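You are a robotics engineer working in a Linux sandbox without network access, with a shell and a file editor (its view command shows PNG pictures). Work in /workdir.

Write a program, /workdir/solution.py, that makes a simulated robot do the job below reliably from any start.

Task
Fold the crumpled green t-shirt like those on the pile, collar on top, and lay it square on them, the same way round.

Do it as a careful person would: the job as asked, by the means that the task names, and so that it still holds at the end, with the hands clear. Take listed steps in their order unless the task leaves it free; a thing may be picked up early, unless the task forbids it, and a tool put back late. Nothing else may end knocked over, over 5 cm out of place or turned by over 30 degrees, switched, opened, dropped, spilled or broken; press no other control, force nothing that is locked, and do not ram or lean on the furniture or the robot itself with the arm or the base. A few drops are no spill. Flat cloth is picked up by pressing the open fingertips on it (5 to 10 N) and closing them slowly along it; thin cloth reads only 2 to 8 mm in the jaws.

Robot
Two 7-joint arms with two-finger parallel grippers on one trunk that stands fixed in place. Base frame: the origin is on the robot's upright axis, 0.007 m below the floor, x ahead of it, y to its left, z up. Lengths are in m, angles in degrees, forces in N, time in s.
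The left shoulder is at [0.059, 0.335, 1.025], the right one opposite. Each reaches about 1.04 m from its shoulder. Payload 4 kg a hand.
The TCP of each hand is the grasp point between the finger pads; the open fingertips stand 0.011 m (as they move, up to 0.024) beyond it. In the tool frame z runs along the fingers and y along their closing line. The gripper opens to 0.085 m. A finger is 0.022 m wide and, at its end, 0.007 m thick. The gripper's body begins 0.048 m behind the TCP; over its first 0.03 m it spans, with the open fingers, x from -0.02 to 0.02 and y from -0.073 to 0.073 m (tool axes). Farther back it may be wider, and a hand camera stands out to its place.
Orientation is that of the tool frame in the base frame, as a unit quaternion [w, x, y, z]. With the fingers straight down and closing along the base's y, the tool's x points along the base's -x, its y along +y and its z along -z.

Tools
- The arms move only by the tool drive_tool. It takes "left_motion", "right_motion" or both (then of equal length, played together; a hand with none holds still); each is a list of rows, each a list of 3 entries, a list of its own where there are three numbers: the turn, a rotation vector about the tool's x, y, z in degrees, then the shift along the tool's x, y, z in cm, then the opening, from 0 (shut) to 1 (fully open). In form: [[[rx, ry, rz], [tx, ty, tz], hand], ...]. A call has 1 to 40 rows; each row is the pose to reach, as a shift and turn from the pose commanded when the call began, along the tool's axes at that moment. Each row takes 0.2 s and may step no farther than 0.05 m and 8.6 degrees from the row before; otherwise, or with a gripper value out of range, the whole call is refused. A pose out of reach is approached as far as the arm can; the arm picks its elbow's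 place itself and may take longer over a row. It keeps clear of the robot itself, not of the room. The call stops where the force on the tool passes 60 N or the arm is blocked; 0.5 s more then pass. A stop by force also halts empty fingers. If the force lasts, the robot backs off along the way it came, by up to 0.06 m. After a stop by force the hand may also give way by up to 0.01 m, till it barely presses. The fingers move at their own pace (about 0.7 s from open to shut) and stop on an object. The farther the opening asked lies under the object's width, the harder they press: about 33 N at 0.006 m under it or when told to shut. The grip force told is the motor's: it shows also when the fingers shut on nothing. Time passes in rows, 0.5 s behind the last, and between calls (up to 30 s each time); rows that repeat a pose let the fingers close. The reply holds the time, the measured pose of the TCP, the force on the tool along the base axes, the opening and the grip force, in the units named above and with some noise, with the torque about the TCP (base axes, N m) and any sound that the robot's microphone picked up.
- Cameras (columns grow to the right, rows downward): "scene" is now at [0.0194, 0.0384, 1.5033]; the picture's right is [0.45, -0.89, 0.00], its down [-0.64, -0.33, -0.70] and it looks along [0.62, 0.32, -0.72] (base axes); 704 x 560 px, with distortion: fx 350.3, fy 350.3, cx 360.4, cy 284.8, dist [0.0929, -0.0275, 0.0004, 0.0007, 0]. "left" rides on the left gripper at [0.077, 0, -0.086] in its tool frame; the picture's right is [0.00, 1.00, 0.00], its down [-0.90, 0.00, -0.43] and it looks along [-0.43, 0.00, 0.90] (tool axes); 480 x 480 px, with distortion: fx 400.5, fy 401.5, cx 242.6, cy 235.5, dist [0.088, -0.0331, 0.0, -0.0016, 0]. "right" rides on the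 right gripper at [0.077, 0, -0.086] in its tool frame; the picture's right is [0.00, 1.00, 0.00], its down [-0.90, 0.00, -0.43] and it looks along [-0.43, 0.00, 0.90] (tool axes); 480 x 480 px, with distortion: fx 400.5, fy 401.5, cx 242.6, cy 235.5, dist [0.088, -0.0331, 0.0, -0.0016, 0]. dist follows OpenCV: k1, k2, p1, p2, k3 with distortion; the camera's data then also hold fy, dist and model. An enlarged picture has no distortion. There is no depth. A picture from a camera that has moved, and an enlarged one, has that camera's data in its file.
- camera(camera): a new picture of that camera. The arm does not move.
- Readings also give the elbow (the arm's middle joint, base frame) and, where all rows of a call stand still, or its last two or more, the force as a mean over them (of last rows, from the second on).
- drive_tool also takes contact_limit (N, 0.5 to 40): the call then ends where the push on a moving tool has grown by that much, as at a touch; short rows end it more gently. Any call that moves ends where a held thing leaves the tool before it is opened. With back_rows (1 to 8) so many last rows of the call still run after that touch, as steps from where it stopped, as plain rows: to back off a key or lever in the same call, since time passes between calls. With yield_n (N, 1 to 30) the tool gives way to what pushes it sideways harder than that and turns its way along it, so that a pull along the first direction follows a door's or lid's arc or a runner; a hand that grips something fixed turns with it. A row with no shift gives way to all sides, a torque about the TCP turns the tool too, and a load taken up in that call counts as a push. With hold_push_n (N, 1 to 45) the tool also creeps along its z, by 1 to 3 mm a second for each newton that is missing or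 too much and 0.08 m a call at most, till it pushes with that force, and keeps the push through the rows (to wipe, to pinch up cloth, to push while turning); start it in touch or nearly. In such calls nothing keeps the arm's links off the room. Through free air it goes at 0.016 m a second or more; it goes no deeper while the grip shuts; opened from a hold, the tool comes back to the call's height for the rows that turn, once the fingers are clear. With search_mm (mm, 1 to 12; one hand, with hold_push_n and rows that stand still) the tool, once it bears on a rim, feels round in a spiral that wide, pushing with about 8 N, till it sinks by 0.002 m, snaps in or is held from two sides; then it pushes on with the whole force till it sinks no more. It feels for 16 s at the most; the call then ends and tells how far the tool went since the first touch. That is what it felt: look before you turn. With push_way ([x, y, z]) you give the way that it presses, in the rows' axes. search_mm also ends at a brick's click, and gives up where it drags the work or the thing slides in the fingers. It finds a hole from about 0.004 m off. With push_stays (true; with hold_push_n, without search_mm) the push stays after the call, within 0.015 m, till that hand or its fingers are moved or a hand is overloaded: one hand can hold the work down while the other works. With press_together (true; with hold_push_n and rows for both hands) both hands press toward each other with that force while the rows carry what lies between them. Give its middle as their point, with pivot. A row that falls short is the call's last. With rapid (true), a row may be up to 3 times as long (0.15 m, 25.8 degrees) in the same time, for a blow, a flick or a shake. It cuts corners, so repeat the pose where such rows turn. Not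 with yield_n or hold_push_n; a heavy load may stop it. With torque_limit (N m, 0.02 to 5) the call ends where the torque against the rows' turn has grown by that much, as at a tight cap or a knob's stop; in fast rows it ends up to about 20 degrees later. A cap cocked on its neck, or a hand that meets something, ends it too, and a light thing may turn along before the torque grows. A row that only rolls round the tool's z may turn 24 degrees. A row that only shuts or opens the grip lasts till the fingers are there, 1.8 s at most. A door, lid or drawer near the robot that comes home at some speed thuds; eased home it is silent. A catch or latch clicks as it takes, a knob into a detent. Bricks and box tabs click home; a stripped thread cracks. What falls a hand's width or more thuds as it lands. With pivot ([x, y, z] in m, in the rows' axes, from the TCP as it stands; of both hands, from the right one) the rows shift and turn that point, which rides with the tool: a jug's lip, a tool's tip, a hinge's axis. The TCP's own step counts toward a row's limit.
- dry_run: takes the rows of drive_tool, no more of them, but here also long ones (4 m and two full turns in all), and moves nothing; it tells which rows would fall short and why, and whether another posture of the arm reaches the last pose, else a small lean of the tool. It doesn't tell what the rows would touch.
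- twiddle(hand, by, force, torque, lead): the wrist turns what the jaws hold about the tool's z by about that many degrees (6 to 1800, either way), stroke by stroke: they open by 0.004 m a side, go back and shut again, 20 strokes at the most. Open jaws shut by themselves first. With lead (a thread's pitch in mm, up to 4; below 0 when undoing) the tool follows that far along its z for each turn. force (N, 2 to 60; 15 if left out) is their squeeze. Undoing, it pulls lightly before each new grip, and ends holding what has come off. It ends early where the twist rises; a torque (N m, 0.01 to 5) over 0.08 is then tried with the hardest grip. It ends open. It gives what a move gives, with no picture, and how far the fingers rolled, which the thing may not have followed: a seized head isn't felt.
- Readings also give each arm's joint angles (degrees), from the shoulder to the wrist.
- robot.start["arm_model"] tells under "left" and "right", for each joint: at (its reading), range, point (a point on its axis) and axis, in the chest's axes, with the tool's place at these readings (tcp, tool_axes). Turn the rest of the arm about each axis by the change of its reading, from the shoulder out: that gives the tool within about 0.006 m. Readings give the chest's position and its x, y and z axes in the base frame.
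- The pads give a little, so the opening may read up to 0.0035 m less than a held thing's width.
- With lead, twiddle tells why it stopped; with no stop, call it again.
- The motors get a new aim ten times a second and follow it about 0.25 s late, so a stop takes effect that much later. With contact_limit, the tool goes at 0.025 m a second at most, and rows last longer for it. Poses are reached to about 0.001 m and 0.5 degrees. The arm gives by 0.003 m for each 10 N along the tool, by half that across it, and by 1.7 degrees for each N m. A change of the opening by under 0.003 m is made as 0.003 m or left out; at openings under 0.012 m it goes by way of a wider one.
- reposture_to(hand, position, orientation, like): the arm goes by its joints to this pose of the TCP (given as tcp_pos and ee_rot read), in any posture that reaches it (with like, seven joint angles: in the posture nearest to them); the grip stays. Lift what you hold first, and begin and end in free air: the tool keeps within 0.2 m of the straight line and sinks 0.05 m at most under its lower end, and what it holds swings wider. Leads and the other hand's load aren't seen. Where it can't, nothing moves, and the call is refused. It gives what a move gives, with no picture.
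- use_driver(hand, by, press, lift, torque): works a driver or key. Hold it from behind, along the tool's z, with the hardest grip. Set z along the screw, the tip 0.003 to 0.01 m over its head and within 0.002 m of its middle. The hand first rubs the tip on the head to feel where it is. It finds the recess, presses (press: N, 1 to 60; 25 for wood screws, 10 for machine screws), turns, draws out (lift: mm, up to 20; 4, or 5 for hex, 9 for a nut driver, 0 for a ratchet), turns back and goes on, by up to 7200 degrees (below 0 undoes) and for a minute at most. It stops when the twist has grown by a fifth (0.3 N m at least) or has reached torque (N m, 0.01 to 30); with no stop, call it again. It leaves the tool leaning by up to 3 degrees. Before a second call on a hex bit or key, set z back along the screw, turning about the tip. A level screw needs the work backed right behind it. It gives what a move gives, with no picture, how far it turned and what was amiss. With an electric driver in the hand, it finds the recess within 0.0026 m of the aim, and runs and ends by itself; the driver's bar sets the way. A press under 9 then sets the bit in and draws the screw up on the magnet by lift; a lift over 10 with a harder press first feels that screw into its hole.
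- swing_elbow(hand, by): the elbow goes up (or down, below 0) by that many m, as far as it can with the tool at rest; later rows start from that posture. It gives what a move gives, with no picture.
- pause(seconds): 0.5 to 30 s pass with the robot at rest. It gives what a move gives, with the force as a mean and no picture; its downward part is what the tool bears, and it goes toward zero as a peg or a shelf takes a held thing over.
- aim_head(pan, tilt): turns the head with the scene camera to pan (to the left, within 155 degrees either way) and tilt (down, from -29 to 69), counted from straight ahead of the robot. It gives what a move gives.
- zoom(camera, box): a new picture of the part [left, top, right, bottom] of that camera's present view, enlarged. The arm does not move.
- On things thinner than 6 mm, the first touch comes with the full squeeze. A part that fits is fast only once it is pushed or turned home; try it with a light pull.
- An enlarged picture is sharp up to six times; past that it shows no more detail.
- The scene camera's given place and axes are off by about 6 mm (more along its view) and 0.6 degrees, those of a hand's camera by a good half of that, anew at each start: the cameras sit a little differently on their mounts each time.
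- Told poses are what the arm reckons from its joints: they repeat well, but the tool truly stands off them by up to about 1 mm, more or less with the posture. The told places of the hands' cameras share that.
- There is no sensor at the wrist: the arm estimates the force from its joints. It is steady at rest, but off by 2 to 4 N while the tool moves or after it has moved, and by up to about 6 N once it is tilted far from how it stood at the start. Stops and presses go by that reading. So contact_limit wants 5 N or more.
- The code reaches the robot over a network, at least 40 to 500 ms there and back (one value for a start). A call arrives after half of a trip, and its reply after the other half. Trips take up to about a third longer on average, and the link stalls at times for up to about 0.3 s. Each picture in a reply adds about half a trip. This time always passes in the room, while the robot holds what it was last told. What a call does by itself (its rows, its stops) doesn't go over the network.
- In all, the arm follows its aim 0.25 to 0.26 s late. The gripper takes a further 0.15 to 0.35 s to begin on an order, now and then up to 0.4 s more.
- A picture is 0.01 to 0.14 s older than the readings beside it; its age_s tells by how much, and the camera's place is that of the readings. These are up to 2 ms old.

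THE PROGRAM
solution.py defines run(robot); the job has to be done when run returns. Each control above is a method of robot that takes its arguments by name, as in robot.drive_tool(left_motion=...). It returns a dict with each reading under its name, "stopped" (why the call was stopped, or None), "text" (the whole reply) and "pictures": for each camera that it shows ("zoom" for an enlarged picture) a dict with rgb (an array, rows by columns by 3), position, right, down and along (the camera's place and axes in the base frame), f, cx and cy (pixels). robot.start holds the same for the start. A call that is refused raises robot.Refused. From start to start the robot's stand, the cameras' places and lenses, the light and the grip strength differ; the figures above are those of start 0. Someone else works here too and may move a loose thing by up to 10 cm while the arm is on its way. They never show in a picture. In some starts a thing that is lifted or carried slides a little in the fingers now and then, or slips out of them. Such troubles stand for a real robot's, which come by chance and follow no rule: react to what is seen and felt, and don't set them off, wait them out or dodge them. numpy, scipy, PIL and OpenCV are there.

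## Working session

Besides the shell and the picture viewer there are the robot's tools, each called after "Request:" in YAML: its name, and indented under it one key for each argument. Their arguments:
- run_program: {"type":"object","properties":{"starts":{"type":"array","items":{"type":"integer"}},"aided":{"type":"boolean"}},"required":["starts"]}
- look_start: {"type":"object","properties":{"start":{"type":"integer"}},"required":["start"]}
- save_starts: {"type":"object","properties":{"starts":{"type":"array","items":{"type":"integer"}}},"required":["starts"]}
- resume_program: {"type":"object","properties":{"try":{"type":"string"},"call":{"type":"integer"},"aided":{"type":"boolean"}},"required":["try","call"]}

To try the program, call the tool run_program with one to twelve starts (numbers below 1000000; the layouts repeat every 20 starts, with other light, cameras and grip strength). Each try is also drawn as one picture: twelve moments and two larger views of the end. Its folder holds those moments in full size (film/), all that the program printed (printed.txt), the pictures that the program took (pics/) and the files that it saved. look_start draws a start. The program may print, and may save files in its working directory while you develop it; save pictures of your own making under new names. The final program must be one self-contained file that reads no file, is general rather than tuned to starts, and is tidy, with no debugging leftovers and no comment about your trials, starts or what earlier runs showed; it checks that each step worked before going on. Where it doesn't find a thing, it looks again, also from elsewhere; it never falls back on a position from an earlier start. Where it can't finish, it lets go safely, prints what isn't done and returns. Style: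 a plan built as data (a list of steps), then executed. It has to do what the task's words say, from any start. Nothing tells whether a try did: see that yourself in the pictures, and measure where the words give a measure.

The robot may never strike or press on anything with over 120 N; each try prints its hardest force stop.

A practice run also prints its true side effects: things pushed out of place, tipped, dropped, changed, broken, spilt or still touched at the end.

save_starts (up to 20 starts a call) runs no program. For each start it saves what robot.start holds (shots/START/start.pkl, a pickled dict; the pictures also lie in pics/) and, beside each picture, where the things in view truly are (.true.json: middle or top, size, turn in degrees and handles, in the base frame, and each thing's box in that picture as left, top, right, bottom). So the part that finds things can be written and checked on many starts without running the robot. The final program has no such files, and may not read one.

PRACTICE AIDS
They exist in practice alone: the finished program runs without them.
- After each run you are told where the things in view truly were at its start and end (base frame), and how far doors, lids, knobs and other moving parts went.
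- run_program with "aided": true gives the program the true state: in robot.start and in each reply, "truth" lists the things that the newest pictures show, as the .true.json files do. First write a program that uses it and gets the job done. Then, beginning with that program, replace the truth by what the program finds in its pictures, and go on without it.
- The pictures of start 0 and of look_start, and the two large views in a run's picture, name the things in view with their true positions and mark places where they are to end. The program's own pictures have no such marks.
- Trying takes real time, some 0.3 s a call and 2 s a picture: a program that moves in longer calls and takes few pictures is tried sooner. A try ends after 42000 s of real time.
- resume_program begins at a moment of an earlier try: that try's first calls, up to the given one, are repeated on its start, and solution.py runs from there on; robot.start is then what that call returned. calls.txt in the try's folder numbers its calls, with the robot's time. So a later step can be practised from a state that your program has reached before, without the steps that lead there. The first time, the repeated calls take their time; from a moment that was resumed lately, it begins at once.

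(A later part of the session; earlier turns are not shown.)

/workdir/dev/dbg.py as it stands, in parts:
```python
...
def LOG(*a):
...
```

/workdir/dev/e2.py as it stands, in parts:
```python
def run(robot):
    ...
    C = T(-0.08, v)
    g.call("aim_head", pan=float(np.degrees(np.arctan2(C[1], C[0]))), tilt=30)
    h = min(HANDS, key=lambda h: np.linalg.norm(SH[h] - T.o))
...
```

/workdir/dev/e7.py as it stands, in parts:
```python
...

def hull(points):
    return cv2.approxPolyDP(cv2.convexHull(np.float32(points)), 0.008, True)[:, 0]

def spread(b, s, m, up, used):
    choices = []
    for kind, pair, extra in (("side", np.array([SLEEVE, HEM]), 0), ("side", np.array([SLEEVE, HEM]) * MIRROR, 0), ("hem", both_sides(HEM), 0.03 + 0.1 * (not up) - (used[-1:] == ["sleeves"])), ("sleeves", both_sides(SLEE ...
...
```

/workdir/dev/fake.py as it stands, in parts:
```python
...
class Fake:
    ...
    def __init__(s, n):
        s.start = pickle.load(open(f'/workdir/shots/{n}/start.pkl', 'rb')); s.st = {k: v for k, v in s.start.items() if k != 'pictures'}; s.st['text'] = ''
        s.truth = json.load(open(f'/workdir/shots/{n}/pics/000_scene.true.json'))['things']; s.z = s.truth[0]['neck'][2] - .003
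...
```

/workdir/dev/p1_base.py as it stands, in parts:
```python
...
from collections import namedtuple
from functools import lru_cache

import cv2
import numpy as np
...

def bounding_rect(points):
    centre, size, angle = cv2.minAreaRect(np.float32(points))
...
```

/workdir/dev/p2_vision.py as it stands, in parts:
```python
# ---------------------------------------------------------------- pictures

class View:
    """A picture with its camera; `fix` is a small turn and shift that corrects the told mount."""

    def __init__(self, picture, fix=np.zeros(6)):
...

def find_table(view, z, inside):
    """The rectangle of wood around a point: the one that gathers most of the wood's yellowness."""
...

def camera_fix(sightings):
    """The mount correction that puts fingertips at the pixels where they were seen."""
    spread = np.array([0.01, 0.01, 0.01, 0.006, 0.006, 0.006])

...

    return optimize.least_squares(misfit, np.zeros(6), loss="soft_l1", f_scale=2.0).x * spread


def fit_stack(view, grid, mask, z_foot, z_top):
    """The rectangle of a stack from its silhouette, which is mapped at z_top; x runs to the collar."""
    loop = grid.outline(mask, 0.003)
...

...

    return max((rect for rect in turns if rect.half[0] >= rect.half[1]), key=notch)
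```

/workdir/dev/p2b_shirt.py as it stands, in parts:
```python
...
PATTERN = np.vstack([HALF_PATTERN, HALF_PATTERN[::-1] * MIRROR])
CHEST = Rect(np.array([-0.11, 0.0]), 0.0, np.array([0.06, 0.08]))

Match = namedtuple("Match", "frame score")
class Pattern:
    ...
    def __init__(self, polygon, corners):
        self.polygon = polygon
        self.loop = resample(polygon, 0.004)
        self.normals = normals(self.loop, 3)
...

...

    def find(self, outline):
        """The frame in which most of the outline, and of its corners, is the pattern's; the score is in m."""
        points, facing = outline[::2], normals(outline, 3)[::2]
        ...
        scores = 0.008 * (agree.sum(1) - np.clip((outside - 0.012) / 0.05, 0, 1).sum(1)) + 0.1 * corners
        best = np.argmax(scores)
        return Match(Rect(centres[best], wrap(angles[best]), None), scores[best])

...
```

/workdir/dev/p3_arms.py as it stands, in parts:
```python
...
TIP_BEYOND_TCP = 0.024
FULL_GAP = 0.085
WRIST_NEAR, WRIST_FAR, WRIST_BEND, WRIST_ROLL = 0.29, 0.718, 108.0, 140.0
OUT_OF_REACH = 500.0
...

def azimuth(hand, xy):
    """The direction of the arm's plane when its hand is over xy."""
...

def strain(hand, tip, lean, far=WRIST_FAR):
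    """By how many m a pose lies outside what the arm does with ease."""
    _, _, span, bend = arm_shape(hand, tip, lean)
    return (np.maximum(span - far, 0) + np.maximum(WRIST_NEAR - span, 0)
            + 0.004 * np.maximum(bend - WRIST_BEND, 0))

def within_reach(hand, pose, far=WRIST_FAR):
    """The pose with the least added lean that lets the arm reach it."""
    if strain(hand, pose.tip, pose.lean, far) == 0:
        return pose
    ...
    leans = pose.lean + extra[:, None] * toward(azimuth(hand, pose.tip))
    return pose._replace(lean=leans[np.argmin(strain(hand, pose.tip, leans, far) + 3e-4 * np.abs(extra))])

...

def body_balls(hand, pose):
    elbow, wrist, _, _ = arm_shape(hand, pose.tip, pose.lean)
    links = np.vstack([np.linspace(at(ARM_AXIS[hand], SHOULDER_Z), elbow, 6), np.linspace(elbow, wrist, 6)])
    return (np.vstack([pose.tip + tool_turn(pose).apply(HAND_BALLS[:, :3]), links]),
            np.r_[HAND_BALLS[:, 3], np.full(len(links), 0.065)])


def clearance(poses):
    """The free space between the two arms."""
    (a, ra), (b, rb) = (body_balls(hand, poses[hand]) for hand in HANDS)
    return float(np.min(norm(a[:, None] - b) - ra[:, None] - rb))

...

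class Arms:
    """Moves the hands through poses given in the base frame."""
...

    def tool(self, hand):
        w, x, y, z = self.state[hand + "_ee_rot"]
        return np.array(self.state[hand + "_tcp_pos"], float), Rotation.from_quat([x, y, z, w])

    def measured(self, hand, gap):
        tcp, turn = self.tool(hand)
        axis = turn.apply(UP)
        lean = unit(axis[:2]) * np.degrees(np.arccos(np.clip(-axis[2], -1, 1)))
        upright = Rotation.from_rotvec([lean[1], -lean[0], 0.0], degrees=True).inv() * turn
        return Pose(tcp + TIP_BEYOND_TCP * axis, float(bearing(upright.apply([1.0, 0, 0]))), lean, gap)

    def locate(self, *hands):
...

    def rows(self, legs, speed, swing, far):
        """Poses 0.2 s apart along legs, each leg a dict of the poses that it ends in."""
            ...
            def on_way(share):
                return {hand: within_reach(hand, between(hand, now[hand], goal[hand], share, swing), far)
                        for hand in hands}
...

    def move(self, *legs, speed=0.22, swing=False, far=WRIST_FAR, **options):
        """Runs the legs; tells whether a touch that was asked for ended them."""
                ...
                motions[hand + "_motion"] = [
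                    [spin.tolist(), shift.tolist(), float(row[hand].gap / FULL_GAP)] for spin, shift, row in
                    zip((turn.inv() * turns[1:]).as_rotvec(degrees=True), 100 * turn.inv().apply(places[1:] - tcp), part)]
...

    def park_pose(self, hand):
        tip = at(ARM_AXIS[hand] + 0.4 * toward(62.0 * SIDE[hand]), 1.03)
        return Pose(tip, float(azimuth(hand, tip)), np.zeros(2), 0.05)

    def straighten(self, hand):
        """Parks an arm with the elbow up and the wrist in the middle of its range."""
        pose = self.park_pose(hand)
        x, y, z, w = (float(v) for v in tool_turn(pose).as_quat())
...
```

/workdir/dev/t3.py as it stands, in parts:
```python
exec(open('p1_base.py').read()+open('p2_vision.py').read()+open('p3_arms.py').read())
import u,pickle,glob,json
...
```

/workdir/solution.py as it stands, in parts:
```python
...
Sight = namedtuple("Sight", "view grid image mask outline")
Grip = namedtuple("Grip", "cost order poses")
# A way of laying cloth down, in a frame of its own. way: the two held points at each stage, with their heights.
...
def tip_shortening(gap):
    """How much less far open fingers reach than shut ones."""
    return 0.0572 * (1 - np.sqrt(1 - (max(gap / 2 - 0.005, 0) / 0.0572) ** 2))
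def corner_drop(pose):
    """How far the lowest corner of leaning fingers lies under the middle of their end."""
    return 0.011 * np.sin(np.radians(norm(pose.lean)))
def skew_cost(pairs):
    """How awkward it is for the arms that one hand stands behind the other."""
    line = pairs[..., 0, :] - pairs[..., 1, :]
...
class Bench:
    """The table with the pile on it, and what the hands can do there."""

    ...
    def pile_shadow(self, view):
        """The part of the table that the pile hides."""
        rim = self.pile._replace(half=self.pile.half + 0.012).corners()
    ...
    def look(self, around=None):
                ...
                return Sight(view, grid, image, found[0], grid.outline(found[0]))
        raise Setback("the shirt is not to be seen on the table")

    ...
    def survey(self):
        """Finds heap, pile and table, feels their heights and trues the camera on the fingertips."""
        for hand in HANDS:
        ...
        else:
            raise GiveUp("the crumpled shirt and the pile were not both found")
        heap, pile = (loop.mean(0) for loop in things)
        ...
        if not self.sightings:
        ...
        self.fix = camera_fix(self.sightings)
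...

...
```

View /tmp/m.jpg

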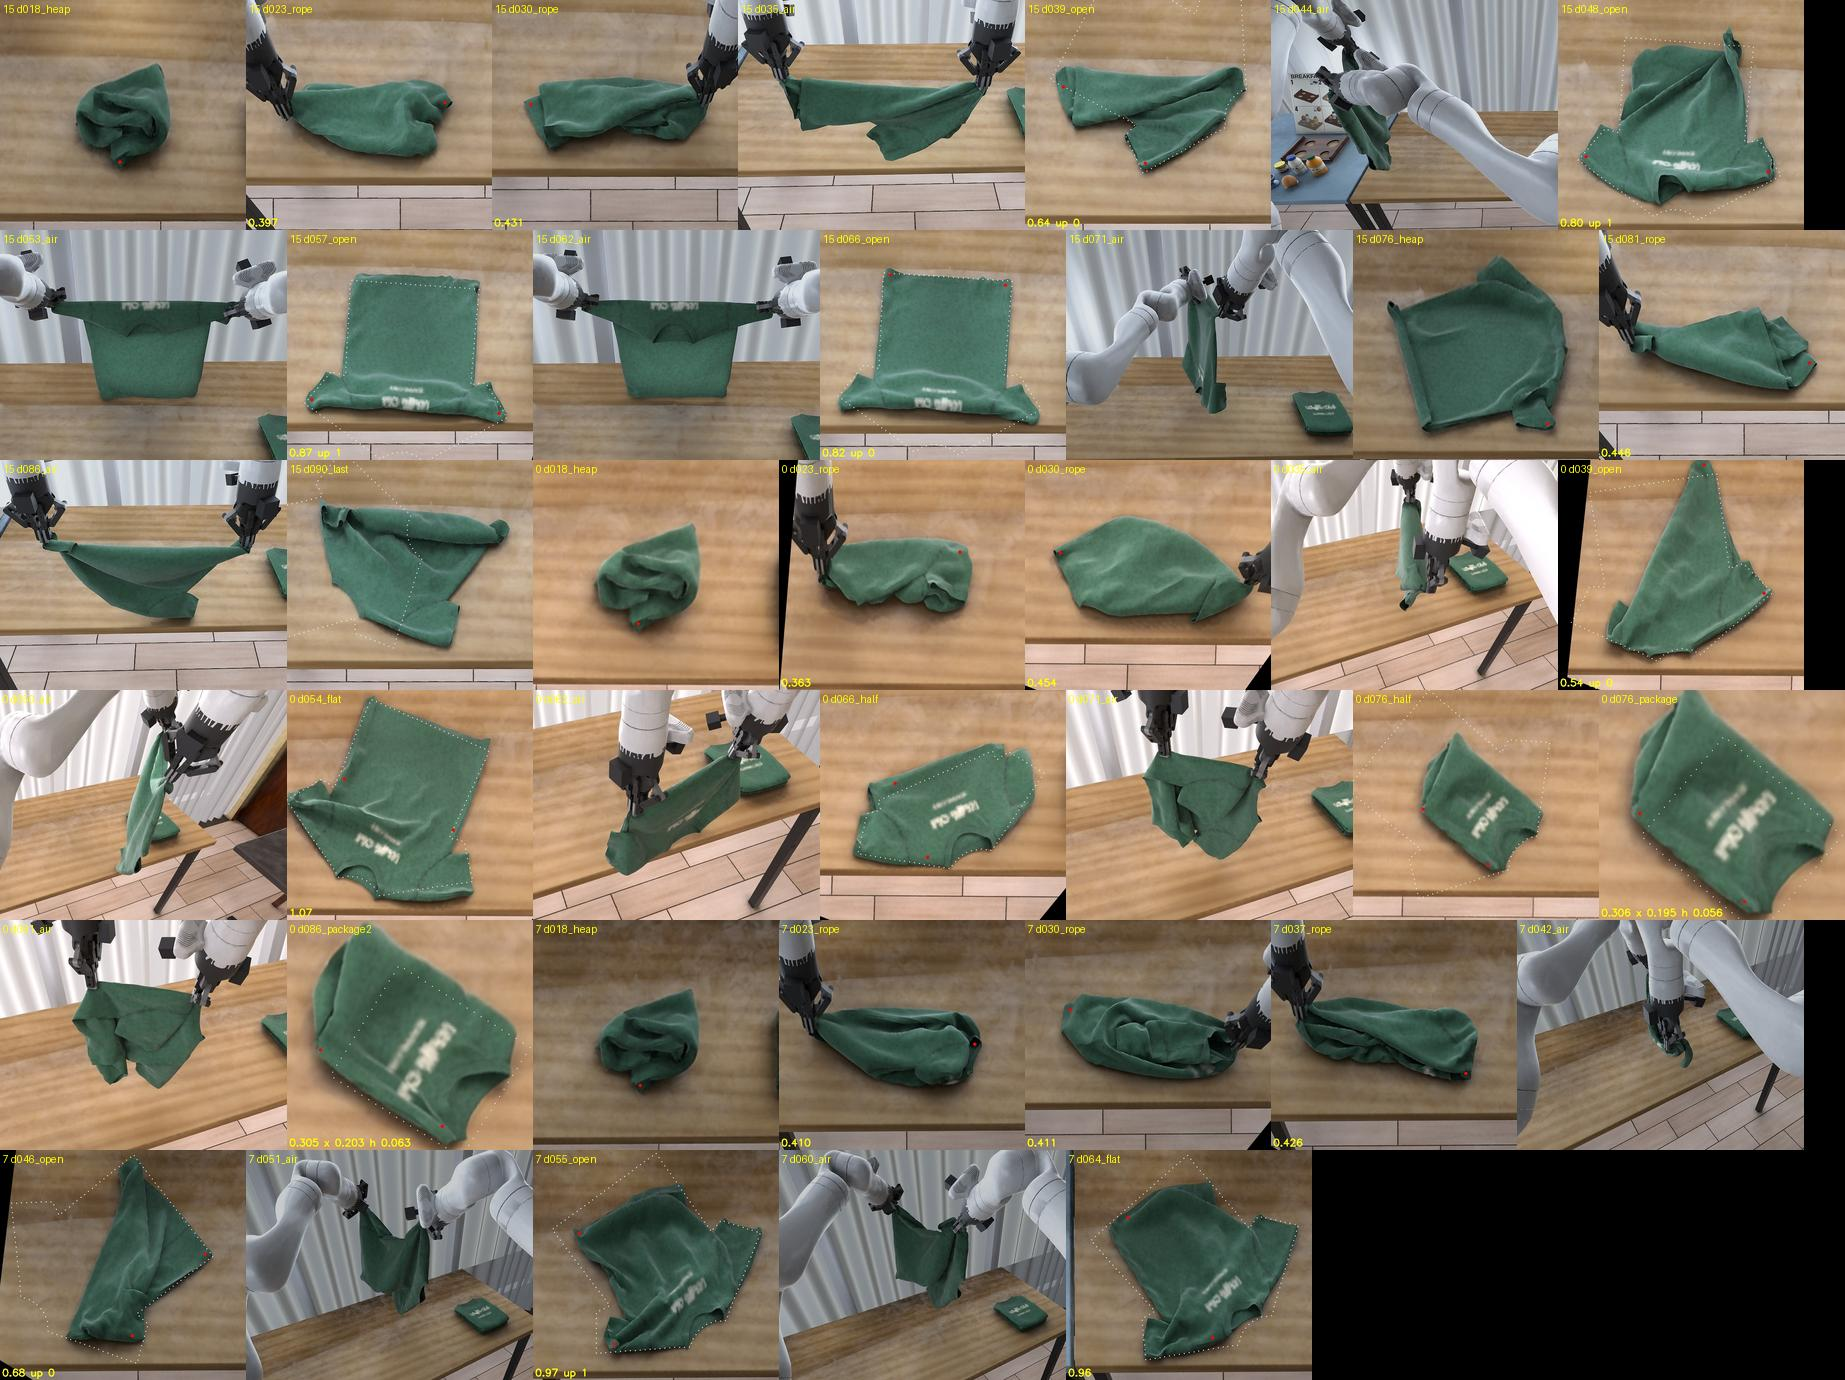

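```bash
cd /workdir/dev; mkdir -p old; cp p*.py dbg.py fake.py old/; python - <<'E'
import re
s=open('p1_base.py').read()
s=s.replace("from functools import lru_cache\n","from functools import lru_cache\nfrom itertools import product\n")
s=s.replace('''def bounding_rect(points):''','''def hull(points):
    return np.float64(cv2.approxPolyDP(cv2.convexHull(np.float32(points)), 0.005, True)[:, 0])


def bounding_rect(points):''')
open('p1_base.py','w').write(s.rstrip('\n')+'\n\n\n')

s=open('p2_vision.py').read()
s=s.replace('''    """The mount correction that puts fingertips at the pixels where they were seen."""''','''    """The mount correction that puts fingertips at the pixels where they were seen; None if none is likely."""''')
s=s.replace('''    return optimize.least_squares(misfit, np.zeros(6), loss="soft_l1", f_scale=2.0).x * spread
''','''    fit = optimize.least_squares(misfit, np.zeros(6))
    return fit.x * spread if sightings and norm(fit.fun) < 5 else None
''')
s=s.replace('''def find_table(''','''Lettering = namedtuple("Lettering", "frame area")


def find_lettering(grid, image, cloth):
    """The pale print on green cloth: its area, and a frame with its lines along y and its spread as size."""
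    r, g, b = np.moveaxis(np.float32(image) / np.median(image[cloth], 0), -1, 0)
    inner = ndimage.binary_fill_holes(morph(cloth, cv2.MORPH_CLOSE, 0.01 / grid.cell))
    pale = (r > 1.5) & (r > 1.3 * g) & (b > 0.98 * g) & morph(inner, cv2.MORPH_ERODE, 0.004 / grid.cell)
    groups = patches(morph(pale, cv2.MORPH_DILATE, 0.012 / grid.cell), 1)
    spots = grid.points()[max((pale & group for group in groups), key=np.sum, default=pale)]
    if len(spots) < 20:
        return Lettering(None, 0.0)
    spread, axes = np.linalg.eigh(np.cov(spots.T))
    frame = Rect(spots.mean(0), float(bearing(axes[:, 0])), np.sqrt(np.abs(spread)))
    return Lettering(frame, len(spots) * grid.cell ** 2)


def shows_whole(lettering):
    return lettering.area > 17e-4 and bool(np.all(lettering.frame.half > [0.011, 0.026]))


def find_table(''')
s=s.replace('''def fit_stack(view, grid, mask, z_foot, z_top):
    """The rectangle of a stack from its silhouette, which is mapped at z_top; x runs to the collar."""''','''def fit_stack(view, grid, mask, z_foot, z_top, angle=None):
    """The rectangle of a stack from its silhouette, mapped at z_top; x runs nearest to `angle`, else to the collar."""''')
s=s.replace('''    return max((rect for rect in turns if rect''','''    if angle is not None:
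        return min(turns, key=lambda rect: abs(wrap(rect.angle - angle)))
    return max((rect for rect in turns if rect''')
s=s.rstrip('\n')+'''


class Sight(namedtuple("Sight", "view grid image mask outline z")):
    """The shirt as seen on the table, whose top is at height z."""

    def lettering(self):
        return find_lettering(self.grid, self.image, self.mask)

    def gaps(self, xy):
        """How far points lie from the outline."""
        return cKDTree(self.outline).query(xy)[0]

    def covers(self, xy):
        return self.grid.read(np.float32(self.grid.filled(self.outline)), xy) > 0.5

    def inward(self, point, depth):
        """A spot that far inside the cloth from a point of its outline."""
        cloth = self.grid.points()[self.mask]
        return point + depth * unit(cloth[norm(cloth - point) < 0.05].mean(0) - point)

    def bulges(self):
        """How far each point of the outline stands out from those around it."""
        chord = (np.roll(self.outline, 8, 0) + np.roll(self.outline, -8, 0)) / 2
        return np.sum((self.outline - chord) * normals(self.outline, 8), -1)

    def plumb_outline(self, radius):
        """The outline as it would be from straight above, for edges that are rounded with that radius."""
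        facing, ray = normals(self.outline, 4), at(self.outline, self.z) - self.view.eye
        slant = np.sum(ray[:, :2] * facing, -1) / -ray[:, 2]
        return self.outline - facing * (radius * (slant + np.hypot(1, slant) - 1) - CLOTH * slant)[:, None]


'''
s=s.replace('''# ---------------------------------------------------------------- pictures
''','''# ---------------------------------------------------------------- pictures

CLOTH = 0.004  # how thick the flat shirt lies

''')
open('p2_vision.py','w').write(s)

s=open('p2b_shirt.py').read().lstrip('\n')
s=s.replace('''CHEST = Rect(np.array([-0.11, 0.0]), 0.0, np.array([0.06, 0.08]))
''','''CHEST, MIDDLE = np.array([[-0.118, 0.0], [-0.22, 0.0]])
''')
s=s.replace('''    def find(self, outline):
        """The frame in which most of the outline, and of its corners, is the pattern's; the score is in m."""''','''    def find(self, outline, expected=None):
        """The frame in which most of the outline, and of its corners, is the pattern's; the score is in m."""''')
s=s.replace('''        best = np.argmax(scores)
''','''        if expected is not None:
            astray = norm(centres + turned(MIDDLE, angles) - expected.world(MIDDLE))
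            scores = scores + 0.2 * (astray < 0.08) * (np.abs(wrap(angles - expected.angle)) < 20)
        best = np.argmax(scores)
''')
s=s.replace("        self.polygon = polygon\n","")
open('p2b_shirt.py','w').write(s.rstrip('\n')+'\n\n\n')

s=open('p3_arms.py').read()
s=s.replace('''        tcp, turn = self.tool(hand)
        axis = turn.apply(UP)
        lean = unit(axis[:2]) * np.degrees(np.arccos(np.clip(-axis[2], -1, 1)))
        upright = Rotation.from_rotvec([lean[1], -lean[0], 0.0], degrees=True).inv() * turn
        return Pose(tcp + TIP_BEYOND_TCP * axis, float(bearing(upright.apply([1.0, 0, 0]))), lean, gap)
''','''        w, x, y, z = self.state[hand + "_ee_rot"]
        turn = Rotation.from_quat([x, y, z, w])
        return pose_of(self.state[hand + "_tcp_pos"] + TIP_BEYOND_TCP * turn.apply(UP), turn, gap)
''')
s=s.replace('''    def tool(self, hand):
        w, x, y, z = self.state[hand + "_ee_rot"]
        return np.array(self.state[hand + "_tcp_pos"], float), Rotation.from_quat([x, y, z, w])

''','')
s=s.replace('''def azimuth(hand, xy):''','''def pose_of(tip, turn, gap):
    axis = turn.apply(UP)
    lean = unit(axis[:2]) * np.degrees(np.arccos(np.clip(-axis[2], -1, 1)))
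    upright = Rotation.from_rotvec([lean[1], -lean[0], 0.0], degrees=True).inv() * turn
    return Pose(tip, float(bearing(upright.apply([1.0, 0, 0]))), lean, gap)


def azimuth(hand, xy):''')
open('p3_arms.py','w').write(s.rstrip('\n')+'\n\n\n')
E
cat > p4_cell.py <<'E'
# ---------------------------------------------------------------- planning what two hands carry

FREE, CARRY, DRAPE, GENTLE = 0.5, 0.24, 0.17, 0.1
PINCH_GAP = 0.04
STEEPEST = 51
SQUARELY, ROUGHLY, ANY_WAY = 24, 72, 90

# order: the hands on the first and the second spot.
Grip = namedtuple("Grip", "cost order poses")
# A way of laying cloth down, in a frame of its own. way: the two held points at each stage, with their heights
# over the table. cover: where the cloth ends. grips: pairs of spots with their play, one of which is pinched next.
# tilt: how far the fingers lean toward the cloth at the end. wish: a cost by the frame's turn. fits: a last test.
Lay = namedtuple("Lay", "way cover grips speed tilt wish fits",
                 defaults=((), DRAPE, 0.0, lambda turn: 0.0, lambda frame: True))
Carry = namedtuple("Carry", "grip legs frame lay")


def drape_way(held, trail, length, drag, end=0.012):
    """Stages that lay hanging cloth down foot first; it comes to lie along `trail` from the two held points."""
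    stages = ((length + drag + 0.01, length + 0.025), (drag + 0.03, end + 0.02), (0.0, end))
    return np.array([at(held + trail * back, height) for back, height in stages])


def skew_cost(pairs):
    """How awkward it is for the arms that one hand stands behind the other."""
    line = pairs[..., 0, :] - pairs[..., 1, :]
    skew = wrap(bearing(line) - outward(pairs.mean(-2)) - 90, 180.0)
    return (0.002 * skew ** 2 + 0.7 * np.maximum(np.abs(skew) - 55, 0)) * 0.35 / norm(line)


def swing_to(grip, pair):
    """By how much the hands turn together from a grip to a pair of points."""
    first, second = (grip.poses[hand].tip for hand in grip.order)
    return wrap(bearing(pair[..., 0, :] - pair[..., 1, :]) - bearing(first - second))


class Planner:
    """Chooses grips, and places to lay cloth down, on a table at height z with one area to keep off."""

    def __init__(self, table, z, keep_off):
        self.table, self.z, self.keep_off = table, z, keep_off

    def room(self, xy):
        return np.minimum(self.table.depth(xy), -self.keep_off.depth(xy))

    def lane(self, length):
        """Each hand's end of a free stretch of the table that both hands can work along."""
        middles = Grid(self.table, 0.02).points().reshape(-1, 1, 2)
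        half = length / 2 * toward(np.arange(30.0, 151, 5))
        cost = 0.0
        for hand in HANDS:
            own, other = middles + SIDE[hand] * half, middles - SIDE[hand] * half
            cost = (cost + lean_needed(hand, own, self.z) + 0.4 * lean_needed(hand, other, self.z + 0.55)
                    + 1000 * np.maximum(0.13 - self.room(own), 0)
                    + 300 * np.maximum(0.45 - norm(own - ARM_AXIS[hand]), 0))
        i, j = np.unravel_index(np.argmin(cost), cost.shape)
        return {hand: middles[i, 0] + SIDE[hand] * half[j] for hand in HANDS}

    def pinch_poses(self, hand, spot, line, play, gap):
        """Poses that put both fingertips on a spot and shut them across `line`, give or take `play` degrees.

        There is one list, easiest first, for each way round that the hand can stand."""
        arm, tip = float(azimuth(hand, spot)), at(spot, self.z)
        leans = np.arange(-27.0, STEEPEST + 1, 3.0)
        if play == ANY_WAY:
            ways = [[(roll, 0.0) for roll in (0.0, -35.0, 35.0, -70.0, 70.0)]]
        else:
            ways = [[(wrap(line - arm + back) + askew, askew) for askew in range(-play, play + 1, 12)]
                    for back in (0, 180)]
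        lists = []
        for rolls in ways:
            found = []
            for roll, askew in rolls:
                heading = arm + roll
                fine = leans[(strain(hand, tip, leans[:, None] * toward(heading)) == 0) & (abs(roll) < WRIST_ROLL)]
                found += [(abs(lean) + 0.1 * abs(roll) + 1.3 * abs(askew), Pose(tip, heading, lean * toward(heading), gap))
                          for lean in fine[(fine - min(fine, key=abs, default=0.0)) % 9 == 0]]
            lists.append(sorted(found, key=lambda option: option[0])[:12])
        return [found for found in lists if found]

    def grips(self, spots, play, gap=PINCH_GAP):
        """The different ways in which the two hands can pinch two spots with the arms apart, easiest first."""
        line, grips = float(bearing(spots[1] - spots[0])), []
        for order in (HANDS, HANDS[::-1]):
            for options in product(*(self.pinch_poses(hand, spot, line, play, gap) for hand, spot in zip(order, spots))):
                a, b = (np.array([body_balls(hand, pose) for _, pose in own]) for hand, own in zip(order, options))
                space = (norm(a[:, None, :, None] - b[:, None]) - BODY_RADII[:, None] - BODY_RADII).min((2, 3))
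                costs = np.add.outer(*([cost for cost, _ in own] for own in options)) + 600 * np.maximum(0.04 - space, 0)
                i, j = np.unravel_index(np.argmin(costs + OUT_OF_REACH * (space < 0.015)), costs.shape)
                if space[i, j] >= 0.015:
                    grips.append(Grip(costs[i, j], order, dict(zip(order, (options[0][i][1], options[1][j][1])))))
        return sorted(grips, key=lambda grip: grip.cost)

    def grip_costs(self, pairs, play):
        """Roughly how awkward pairs of spots are to pinch."""
        first, second = pairs[..., 0, :], pairs[..., 1, :]
        line = bearing(first - second)
        left = np.where(wrap(line - outward(pairs.mean(-2)))[..., None] > 0, first, second)
        cost = skew_cost(pairs)
        for hand, spot in zip(HANDS, (left, first + second - left)):
            off = np.abs(wrap(line - azimuth(hand, spot), 180.0)) * (play != ANY_WAY)
            spot = spot + 0.025 * unit(spot - ARM_AXIS[hand])
            cost = cost + np.min([lean_needed(hand, spot, self.z, np.maximum(off - askew, 0), STEEPEST) + 1.3 * askew
                                  for askew in range(0, play, 18)], 0)
        return cost

    def lay_costs(self, order, lay, origins, turns):
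        """How awkward a lay is in each of many frames."""
        def put(points):
            return origins[..., None, :] + turned(points[..., :2], turns[..., None])

        room = self.room(put(lay.cover)).min(-1)
        cost = 400 * np.maximum(0.05 - room, 0) + 8000 * np.maximum(0.015 - room, 0)
        cost = cost + np.min([self.grip_costs(put(spots), play) for spots, play in lay.grips], 0) + lay.wish(turns)
        return cost + self.way_costs(order, np.stack([put(lay.way[:, k]) for k in (0, 1)], -2), lay.way[:, 1, 2])

    def way_costs(self, order, ways, heights):
        """How awkward it is to take the hands through stages (last axes: stage, hand, place)."""
        cost = skew_cost(ways[..., 0, :, :]) + skew_cost(ways[..., -1, :, :])
        for k, hand in enumerate(order):
            cost = cost + 300 * np.maximum(0.42 - norm(ways[..., k, :] - ARM_AXIS[hand]).min(-1), 0)
            for stage, height in enumerate(heights):
                weight, most = (0.7, STEEPEST) if height < 0.08 else (0.25, 96)
                cost = cost + weight * lean_needed(hand, ways[..., stage, k, :], self.z + height, most=most)
        return cost

    def legs(self, grip, rise, lay, frame):
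        """From a grip up by `rise`, over with the hands turning as one, and along the lay; None if the arms can't."""
        way = at(frame.world(lay.way[..., :2]), self.z + lay.way[..., 2])
        start, swing = np.array([grip.poses[hand].tip for hand in grip.order]), swing_to(grip, way[0])
        while norm(rise[:2]) > 0.01 and any(lean_needed(hand, tip, tip[2]) > 70
                                            for hand, tip in zip(grip.order, start + rise)):
            rise = rise * [0.6, 0.6, 1.0]
        level, tilt = np.zeros(2), lay.tilt * unit((way[-2] - way[-1]).mean(0)[:2])
        marks = [(start + 0.15 * rise, 0.0, level, GENTLE), (start + rise, 0.0, level, CARRY)]
        for share, speed in ((0.25, CARRY), (0.5, CARRY), (0.7, CARRY), (0.88, DRAPE)):
            middle = (1 - share) * (start.mean(0) + rise) + share * way[0].mean(0)
            span = (1 - share) * norm(start[0] - start[1]) + share * norm(way[0, 0] - way[0, 1])
            half = at(span / 2 * toward(bearing(start[0] - start[1]) + share * swing), 0.0)
            marks.append(([middle + half, middle - half], share, level, speed))
        marks += [(way[0], 1.0, level, 0.06)]
        marks += [(tips, 1.0, tilt if stage >= len(way) - 2 else level, lay.speed) for stage, tips in enumerate(way)]
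        legs = []
        for tips, share, lean, speed in marks[::-1]:
            poses = kept_apart({hand: Pose(tip, grip.poses[hand].heading + share * swing,
                                           lean + (1 - share) * turned(grip.poses[hand].lean, share * swing), 0.0)
                                for hand, tip in zip(grip.order, tips)})
            if clearance(poses) < 0.013 or not all(self.can_take(hand, pose) for hand, pose in poses.items()):
                return None
            legs.insert(0, {**poses, "speed": speed, "rows": 2 if tips is marks[6][0] else 1})
        return legs

    def can_take(self, hand, pose):
        return (strain(hand, pose.tip, pose.lean) < 0.002 and abs(pose.heading - azimuth(hand, pose.tip)) < WRIST_ROLL + 5
                and (body_balls(hand, pose)[:, 2] - BODY_RADII)[2:].min() > self.z + 0.004)

    def carry(self, grips, rise, lays):
        """The grip, the place and the legs that do one of the lays with most ease; None if none can be done."""
        places = Grid(self.table, 0.025).points().reshape(-1, 2)
        farther = np.maximum(*(norm(places - axis) for axis in ARM_AXIS.values()))
        places, trials = places[(self.room(places) > 0.02) & (farther < 1.2)], []
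        for order, lay in product(sorted({grip.order for grip in grips}), lays):
            turns = np.arange(-80.0, 105.0, 8.0) + 90.0 * SIDE[order[0]] - bearing(np.subtract(*lay.way[0]))
            origins = places[:, None] - turned(lay.way[-1, :, :2].mean(0), turns)
            costs = self.lay_costs(order, lay, origins, turns)
            ends = origins[:, :, None, None] + turned(lay.way[[0, -1], :, :2], turns[:, None, None])
            for grip in (grip for grip in grips if grip.order == order):
                swing = swing_to(grip, ends)
                rolls = [np.abs(grip.poses[hand].heading + swing - azimuth(hand, ends[..., k, :]))
                         for k, hand in enumerate(order)]
                turning = 0.06 * np.abs(swing) + 3 * np.maximum(np.maximum(*rolls) - WRIST_ROLL + 15, 0)
                trials.append((grip, lay, origins, turns, costs + grip.cost + turning.max(-1)))
        for _ in range(60 if trials else 0):
            grip, lay, origins, turns, costs = min(trials, key=lambda trial: trial[-1].min())
            i, j = np.unravel_index(np.argmin(costs), costs.shape)
            frame = Rect(origins[i, j], turns[j], None)
            legs = self.room(frame.world(lay.cover)).min() > 0 and self.legs(grip, rise, lay, frame)
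            if legs and any(self.grips(frame.world(spots), play) for spots, play in lay.grips) and lay.fits(frame):
                LOG("plan", _, "cost %.0f" % costs[i, j], "skew", -80 + 8 * j, grip.order, "tilt", lay.tilt, "grip %.0f" % grip.cost)  # dbg
                return Carry(grip, legs, frame, lay)
            if _ < 2: LOG("rejected cost %.0f" % costs[i, j], -80 + 8 * j, "room %.3f" % self.room(frame.world(lay.cover)).min(), bool(legs))  # dbg
            costs[norm(places - places[i]) < 0.07, j] += OUT_OF_REACH
            costs[:, max(j - 1, 0):j + 2] += 4
        return None


E
cat > p5_bench.py <<'E'
# ---------------------------------------------------------------- the workplace and basic skills

USUAL_TABLE_HEIGHT = 0.75
PINCH_PUSH, SLIDE_PUSH = 6.5, 16.0
HANGING = 0.54  # held this high by any point, the shirt is clear of the table


def tip_shortening(gap):
    """How much less far open fingers reach than shut ones."""
    return 0.0572 * (1 - np.sqrt(1 - (max(gap / 2 - 0.005, 0) / 0.0572) ** 2))


def corner_drop(pose):
    """How far the lowest corner of leaning fingers lies under the middle of their end."""
    return 0.011 * np.sin(np.radians(norm(pose.lean)))


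def upright_pose(hand, xy, z, gap):
    return Pose(at(xy, z), float(azimuth(hand, xy)), np.zeros(2), gap)


def easy_pose(hand, xy, z, gap=PINCH_GAP):
    return within_reach(hand, upright_pose(hand, xy, z, gap))


def nearer_hand(*places):
    return min(HANDS, key=lambda hand: max(norm(place - ARM_AXIS[hand]) for place in places))


class Bench:
    """The table with the pile on it, and what the hands can do there."""

    def __init__(self, robot):
        self.arms = Arms(robot)
        self.fix = np.zeros(6)
        self.z = USUAL_TABLE_HEIGHT
        self.wide = self.table = self.pile = self.pile_top = None

    def planner(self, keep_off=None):
        return Planner(self.table, self.z, keep_off or self.pile)

    # -- looking

    def zoom(self, points, margin=6):
        uv = View(self.wide, self.fix).pixels(points)
        size = np.array(self.wide["rgb"].shape[1::-1])
        box = np.r_[np.clip(uv.min(0) - margin, 0, size - 40), np.clip(uv.max(0) + margin, 40, size)]
        return self.arms.call("zoom", camera="scene", box=[int(v) for v in box])["pictures"]["zoom"]

    def pile_shadow(self, view):
        """The part of the table that the pile hides."""
        rim = self.pile._replace(half=self.pile.half + 0.02).corners()
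        return hull(np.vstack([rim, view.relevel(rim, self.pile_top, self.z)]))

    def search(self, area):
        """The largest piece of green cloth in an area, apart from the pile; None if there is none."""
        view, grid = View(self.zoom(at(area.corners(), self.z)), self.fix), Grid(area, 0.0015)
        image = view.from_above(grid, self.z + CLOTH)
        found = patches(green_mask(image) & ~grid.filled(self.pile_shadow(view)), 0.012 / grid.cell ** 2)
        DUMP("look", (view.picture, self.fix, tuple(area), self.z, dict(TRUTH), tuple(self.pile)))  # dbg
        return Sight(view, grid, image, found[0], grid.outline(found[0]), self.z) if found else None

    def search_table(self):
        return self.search(self.table._replace(half=self.table.half + 0.03))

    def look(self, around):
        """The shirt, seen closely where it is expected and else on the whole table."""
        spots = self.table.local(around)
        low, high = spots.min(0) - 0.06, spots.max(0) + 0.06
        sight = self.search(Rect(self.table.world((low + high) / 2), self.table.angle, (high - low) / 2))
        if sight is None or sight.mask[2:-2, 2:-2].sum() < sight.mask.sum():
            sight = self.search_table()
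        if sight is None:
            raise Setback("the shirt is not to be seen on the table")
        return sight

    def look_down(self, target):
        """A view from a hand's camera, as nearly above a point as an arm gets."""
        for lean, hand in product(range(15, 66, 5), HANDS):
            way = toward(azimuth(hand, target))
            pose = Pose(target - 0.42 * finger_axis((lean - 15) * way), float(bearing(way)), lean * way, FULL_GAP)
            pose = shifted(pose, -tool_turn(pose).apply(CAMERA_FROM_TIP))
            if strain(hand, pose.tip, pose.lean) == 0:
                break
        self.go({hand: pose})
        self.arms.move({hand: pose, "rows": 2})
        view = View(self.arms.call("camera", camera=hand)["pictures"][hand])
        self.park()
        return view

    def find_pile(self, near, load=0.0):
        """Looks where the pile lies; `load` is how much higher it has grown."""
        top = self.pile_top + load
        for reach in (0.26, 0.5):
            grid = Grid(Rect(near, self.table.angle, np.full(2, reach)), 0.0015)
            view = View(self.zoom(at(near + reach * toward(np.arange(0.0, 360, 30)), top)), self.fix)
            image = view.from_above(grid, top)
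            found = patches(green_mask(image), 0.02 / grid.cell ** 2)
            if not found:
                continue
            mask = min(found, key=lambda patch: norm(grid.points()[patch].mean(0) - near))
            seen = fit_stack(view, grid, mask, self.z, top, self.pile and self.pile.angle)
            half = (self.pile or seen).half
            lettering = find_lettering(grid, image, mask)
            LOG("pile", seen, lettering, TRUTH.get("pile"))  # dbg
            if np.abs(seen.half - half).max() < 0.02 + 2 * load:
                centre = view.relevel(lettering.frame.centre, top, top - 0.004) if shows_whole(lettering) else seen.centre
                self.pile = Rect(centre if norm(centre - seen.centre) < 0.025 else seen.centre, seen.angle, half)
                return
        raise Setback("the pile cannot be made out")

    # -- getting to know the place

    def green_things(self):
        """The outlines of the two largest green things in view, the squarer one last."""
        self.wide = self.arms.call("camera", camera="scene")["pictures"]["scene"]
        grid = Grid(Rect(np.array([0.7, 0.0]), 0.0, np.array([0.6, 1.1])), 0.004)
        image = View(self.wide).from_above(grid, self.z + 0.02)
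        masks = patches(ndimage.binary_fill_holes(green_mask(image)), 0.015 / grid.cell ** 2)[:2]
        loops = [grid.outline(mask) for mask in masks]
        return sorted(loops, key=lambda loop: signed_area(loop) / np.prod(bounding_rect(loop).half))

    def survey(self):
        """Finds heap, pile and table, feels their heights and trues the camera on the fingertips."""
        for hand in HANDS:
            self.arms.straighten(hand)
        for pan in (None, 0, 35, -35):
            if pan is not None:
                self.arms.call("aim_head", pan=pan, tilt=45)
            things = self.green_things()
            if len(things) == 2:
                break
        else:
            raise GiveUp("the crumpled shirt and the pile were not both found")
        heap, pile = (loop.mean(0) for loop in things)
        self.table = find_table(View(self.wide), self.z, heap)
        spots = Grid(self.table, 0.02).points().reshape(-1, 2)
        spots = spots[(self.table.depth(spots) > 0.07) & (cKDTree(np.vstack(things)).query(spots)[0] > 0.09)]
        poses = {}
        for hand in HANDS:
            wish = heap + (0.1 + 0.25 * SIDE[hand] * np.sign((heap - pile)[1])) * unit(heap - pile)
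            cost = lean_needed(hand, spots, self.z) + 60 * norm(spots - wish) + 30 * norm(spots)
            poses[hand] = easy_pose(hand, spots[np.argmin(cost)], self.z + 0.04, gap=0.0)
        self.arms.move({hand: shifted(pose, 0.12 * UP) for hand, pose in poses.items()}, poses, speed=FREE, swing=True)
        heights = np.array([self.feel_height(hand) for hand in HANDS])
        self.z = float(heights[heights < heights.min() + 0.004].mean())
        self.true_camera()
        self.table = find_table(View(self.wide, self.fix), self.z, heap)
        self.park()
        self.pile, self.pile_top = None, self.z + 0.04
        self.find_pile(pile)
        pile, hand = self.pile.centre, nearer_hand(self.pile.centre)
        self.go({hand: easy_pose(hand, pile + 0.03 * unit(ARM_AXIS[hand] - pile), self.z + 0.09, gap=0.0)})
        self.pile, self.pile_top = None, self.feel_height(hand)
        self.park()
        if self.pile_top < self.z + 0.01:
            raise Setback("the fingers missed the pile")
        self.find_pile(pile)

    def feel_height(self, hand):
        arms = self.arms
        if not arms.move({hand: shifted(arms.pose[hand], -0.16 * UP)}, speed=0.025, contact_limit=6):
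            raise GiveUp("no surface was felt under the fingers")
        touch = arms.pose[hand]
        arms.move({hand: shifted(touch, 0.02 * UP)}, {"rows": 2})
        return touch.tip[2] - corner_drop(touch)

    def true_camera(self):
        """Corrects the scene camera's told mount by where it sees the shut fingers just over the table."""
        arms = self.arms
        for needed in (2, 2, 1, 1):
            sightings = []
            for hand in HANDS:
                pose = arms.measured(hand, 0.0)
                picture = self.zoom(pose.tip[None], 45)
                pixel = find_fingertip(View(picture), pose.tip, tool_turn(pose))
                if pixel is not None:
                    sightings.append((picture, pose.tip, pixel))
            fix = camera_fix(sightings)
            LOG("sightings", len(sightings), fix)  # dbg
            if fix is not None and len(sightings) >= needed:
                self.fix = fix
                return
            arms.move({hand: shifted(pose, at(0.02 * unit(pose.tip[:2]), 0.005), lean=pose.lean + 8 * unit(pose.tip[:2]) * -1)
                       for hand, pose in arms.pose.items()}, {"rows": 2})
        raise GiveUp("the fingertips could not be seen to true the camera")

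    # -- moving

    def raised(self, pose):
        return shifted(pose, max(self.z + 0.125 - pose.tip[2], 0.0) * UP)

    def go(self, poses):
        """Takes empty hands to poses, over everything on the table; one after the other where they would meet."""
        def above(own):
            own = {hand: self.raised(own[hand]) for hand in poses}
            return kept_apart(own) if len(own) == 2 else own

        up, over, down = above(self.arms.pose), above(poses), {**poses, "speed": CARRY}
        ways = [[over]] + [[{hand: over[hand]} for hand in order if hand in over] for order in (HANDS, HANDS[::-1])]
        for way in ways:
            if self.arms.least_clearance(self.arms.rows([up, *way, down], FREE, True)) > 0.008:
                break
        self.arms.move(up, *way, down, speed=FREE, swing=True)

    def park(self, *hands):
        away = {hand: park_pose(hand) for hand in hands or HANDS}
        away = {hand: pose for hand, pose in away.items() if norm(pose.tip - self.arms.pose[hand].tip) > 0.03}
        if away:
            self.go(away)

    # -- handling cloth

    def pinch(self, poses, inside, thickness=0.003):
        """Presses the open fingertips on the cloth and shuts them along it; after a miss, nearer to `inside`."""
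        arms = self.arms
        for attempt in range(3):
            level = {hand: shifted(pose, corner_drop(pose) * UP + tip_shortening(pose.gap) * finger_axis(pose.lean))
                     for hand, pose in poses.items()}
            hover = {hand: shifted(pose, (0.015 + 2 * thickness) * UP) for hand, pose in level.items()}
            if attempt:
                arms.move({hand: arms.pose[hand]._replace(gap=pose.gap) for hand, pose in poses.items()}, hover,
                          speed=GENTLE)
            else:
                self.go(hover)
            arms.locate(*poses)
            touch = {hand: shifted(pose, (thickness - 0.001) * UP) for hand, pose in level.items()}
            arms.move(touch, speed=0.04)
            arms.move({**touch, "rows": 2}, {hand: pose._replace(gap=0.0) for hand, pose in touch.items()},
                      hold_push_n=PINCH_PUSH)
            arms.locate(*poses)
            if max(arms.width(hand) for hand in poses) > 0.02:
                arms.move({hand: arms.pose[hand]._replace(gap=0.0) for hand in poses})
            poses = {hand: shifted(pose, at(0.01 * unit(inside - pose.tip[:2]), 0.0))
                     for hand, pose in poses.items() if arms.width(hand) < 0.0016}
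            if not poses:
                return
        raise Setback("the fingers shut on nothing")

    def let_go(self, *hands, away=np.zeros(2)):
        opened = {hand: shifted(self.arms.pose[hand], 0.001 * UP, gap=0.025) for hand in hands}
        self.arms.move({**opened, "rows": 3},
                       {**{hand: shifted(pose, at(0.3 * away, 0.002)) for hand, pose in opened.items()}, "rows": 2},
                       {hand: shifted(pose, at(away, 0.03)) for hand, pose in opened.items()}, speed=GENTLE)

    def carry(self, sight, plan, thickness=0.003):
        """Pinches the shirt with both hands, lays it down as planned and takes the hands away."""
        self.pinch({hand: pose for hand, pose in plan.grip.poses.items() if pose.gap > 0}, sight.outline.mean(0), thickness)
        self.arms.move(*plan.legs[:7])
        AIR(self)  # dbg
        self.arms.move(*plan.legs[7:])
        onward = turned(np.subtract(*plan.lay.way[[-1, -2], 1, :2]), plan.frame.angle)
        self.let_go(*HANDS, away=0.035 * unit(onward))
        self.park()

    def trail(self, hand, start, end, shakes=0):
        """Lifts what one hand holds till it hangs free, shakes it and lays it down from `start` toward `end`."""
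        def leg(xy, height, speed=CARRY):
            return {hand: upright_pose(hand, xy, self.z + height, 0.0), "speed": speed}

        now = self.arms.pose[hand]
        lift = [{hand: shifted(now, 0.04 * UP), "speed": GENTLE}]
        if self.pile.depth(now.tip) > -0.1:
            lift.append(leg(now.tip, HANGING + 0.03))
        shake = [leg(start, HANGING + 0.08, 0.65), leg(start, HANGING - 0.05, 0.65)] * shakes
        self.arms.move(*lift, leg(start, HANGING, 0.33), *shake[:-1], leg(start, HANGING - 0.02, 0.5), {"rows": 2},
                       leg(end, 0.03))

    def set_aside(self, hand):
        """Lays what one hand holds on the freest part of the table and lets go."""
        lane = self.planner().lane(0.3)
        self.trail(hand, lane[OTHER[hand]], lane[hand])
        self.let_go(hand)
        self.park()

    def free_hands(self):
        """Puts down whatever the hands still hold and takes them away."""
        arms = self.arms
        holding = [hand for hand in HANDS if arms.pose[hand].gap == 0 and 0.0008 < arms.width(hand) < 0.02]
        for hand in HANDS:
            arms.pose[hand] = arms.measured(hand, 0.0 if hand in holding else max(arms.width(hand), 0.025))
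        high = [hand for hand in holding if arms.pose[hand].tip[2] > self.z + 0.07][-1:]
        rest = [hand for hand in HANDS if hand not in high]
        self.let_go(*rest)
        self.park(*rest)
        for hand in high:
            self.set_aside(hand)

    # -- shifting the pile

    def slide_pile(self, goal):
        """Draws the pile toward a place with the shut fingers pressed on its top."""
        arms, shift = self.arms, goal - self.pile.centre
        spot = self.pile.centre + (self.pile.half[1] - 0.028) * unit(shift)
        hand = nearer_hand(spot, spot + shift)
        start, end = (easy_pose(hand, xy, self.pile_top, gap=0.0) for xy in (spot, spot + shift))
        start, end = (shifted(pose, (corner_drop(pose) + 0.002) * UP, heading=start.heading) for pose in (start, end))
        self.go({hand: shifted(start, 0.02 * UP)})
        arms.locate(hand)
        arms.move({hand: start}, speed=0.04)
        arms.move({hand: start, "rows": 5}, {hand: end}, speed=max(0.06, norm(shift) / 6.5), hold_push_n=SLIDE_PUSH,
                  push_way=tool_turn(start).inv().apply(-UP).tolist())
        arms.locate(hand)
        arms.move({hand: shifted(arms.pose[hand], 0.03 * UP, gap=0.025)}, speed=GENTLE)
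        self.park()
        self.find_pile(goal)

    def push_pile(self, goal, load):
        """Pushes the pile toward a place and turn with both fingertips low against its side."""
        shift = goal.centre - self.pile.centre
        quarter = round(float(wrap(bearing(shift) - goal.angle)) / 90)
        normal = toward(goal.angle + 90 * quarter)
        way = turned(normal, np.clip(wrap(bearing(shift) - bearing(normal)), -15, 15))
        contact = self.pile.centre - (self.pile.half[quarter % 2] + 0.005) * normal
        travel = at(np.linspace(-0.035, shift @ normal / (way @ normal), 50)[:, None] * way, 0.0)
        options = []
        for hand, lean, cant, back in product(HANDS, (30, 42, 54), range(-40, 41, 10), (0, 180)):
            slope = abs(np.sin(np.radians(cant)))
            gap = min(FULL_GAP, 0.02 / max(slope, 0.01))
            turn = (Rotation.from_rotvec(cant * at(normal, 0.0), degrees=True)
                    * tool_turn(Pose(None, bearing(normal) + back, lean * normal, gap)))
            pose = pose_of(at(contact, self.z + 0.015 + gap / 2 * slope) + tip_shortening(gap) * turn.apply(UP), turn, gap)
            if self.planner().can_take(hand, shifted(pose, travel[0])):
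                last = travel[strain(hand, pose.tip + travel, pose.lean) < 0.002][-1]
                options.append((abs(cant) + 0.3 * lean + 2000 * norm(travel[-1] - last), hand, pose, last))
        if not options:
            raise GiveUp("no hand reaches behind the pile")
        _, hand, pose, last = min(options, key=lambda option: option[0])
        LOG("push", _, hand, pose, "short", norm(travel[-1] - last))  # dbg
        self.go({hand: shifted(pose, travel[0] + 0.02 * UP)})
        self.arms.move(*({hand: shifted(pose, by)} for by in (travel[0], last, last + travel[0])), speed=0.07)
        self.park()
        self.find_pile(self.pile.centre + last[:2], load)


E
python - <<'E'
s=open('/workdir/dev/p3_arms.py').read()
s=s.replace('''

def body_balls(hand, pose):
''','''BODY_RADII = np.r_[HAND_BALLS[:, 3], np.full(12, 0.065)]


def body_balls(hand, pose):
    """The middles of the balls that cover hand and arm."""
''')
s=s.replace('''    return (np.vstack([pose.tip + tool_turn(pose).apply(HAND_BALLS[:, :3]), links]),
            np.r_[HAND_BALLS[:, 3], np.full(len(links), 0.065)])
''','''    return np.vstack([pose.tip + tool_turn(pose).apply(HAND_BALLS[:, :3]), links])
''')
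s=s.replace('''    (a, ra), (b, rb) = (body_balls(hand, poses[hand]) for hand in HANDS)
    return float(np.min(norm(a[:, None] - b) - ra[:, None] - rb))''','''    a, b = (body_balls(hand, poses[hand]) for hand in HANDS)
    return float(np.min(norm(a[:, None] - b) - BODY_RADII[:, None] - BODY_RADII))''')
s=s.replace("def strain(hand, tip, lean, far=WRIST_FAR):","def strain(hand, tip, lean):").replace("np.maximum(span - far, 0)","np.maximum(span - WRIST_FAR, 0)")
s=s.replace("def within_reach(hand, pose, far=WRIST_FAR):","def within_reach(hand, pose):").replace("pose.lean, far)","pose.lean)").replace("leans, far)","leans)")
s=s.replace("speed, swing, far)","speed, swing)").replace("share, swing), far)","share, swing))").replace("swing=False, far=WRIST_FAR, ","swing=False, ")
s=s.replace('''    def park_pose(self, hand):
        tip = at(ARM_AXIS[hand] + 0.4 * toward(62.0 * SIDE[hand]), 1.03)
        return Pose(tip, float(azimuth(hand, tip)), np.zeros(2), 0.05)

''','').replace("self.park_pose(hand)","park_pose(hand)")
s=s.replace('''class Arms:''','''def park_pose(hand):
    tip = at(ARM_AXIS[hand] + 0.4 * toward(62.0 * SIDE[hand]), 1.03)
    return Pose(tip, float(azimuth(hand, tip)), np.zeros(2), 0.05)


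class Arms:''')
s=s.replace("FULL_GAP = 0.085\n","CAMERA_FROM_TIP = np.array([0.077, 0.0, -0.11])\nFULL_GAP = 0.085\n")
s=s.replace("float(row[hand].gap / FULL_GAP)","min(float(row[hand].gap / FULL_GAP), 1.0)")
open('/workdir/dev/p3_arms.py','w').write(s)
E
grep -m3 "truth" ../runs/012_start1/log.txt | cut -c1-600; python -c "
import json;d=json.load(open('/workdir/shots/1/pics/000_scene.true.json'))
for t in d['things'][:4]: print(t)
print([k for k in d])"
```

```text
      truth [[0.66, -0.316, 0.74], [0.672, -0.258, 0.74], [0.651, -0.295, 0.762], [0.729, -0.33, 0.74]] [0.73, -0.267, 0.741] 0.21 0.817 
      truth [[0.66, -0.316, 0.74], [0.672, -0.258, 0.74], [0.651, -0.295, 0.762], [0.729, -0.33, 0.74]] [0.73, -0.267, 0.741] 0.21 0.817 
      truth [[0.66, -0.316, 0.74], [0.672, -0.258, 0.74], [0.651, -0.295, 0.762], [0.729, -0.33, 0.74]] [0.73, -0.267, 0.741] 0.21 0.817 
{'name': 'green t-shirt', 'centre': [0.694, -0.329, 0.768], 'corners': [[0.73, -0.205, 0.757], [0.591, -0.293, 0.74], [0.63, -0.405, 0.774], [0.772, -0.391, 0.788]], 'top_z': 0.817, 'own_corners': [[0.66, -0.316, 0.74], [0.672, -0.258, 0.74], [0.651, -0.295, 0.762], [0.729, -0.33, 0.74]], 'lies_open': 0.21, 'neck': [0.73, -0.267, 0.741], 'box': [330, 253, 402, 312]}
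['time_s', 'things']
```

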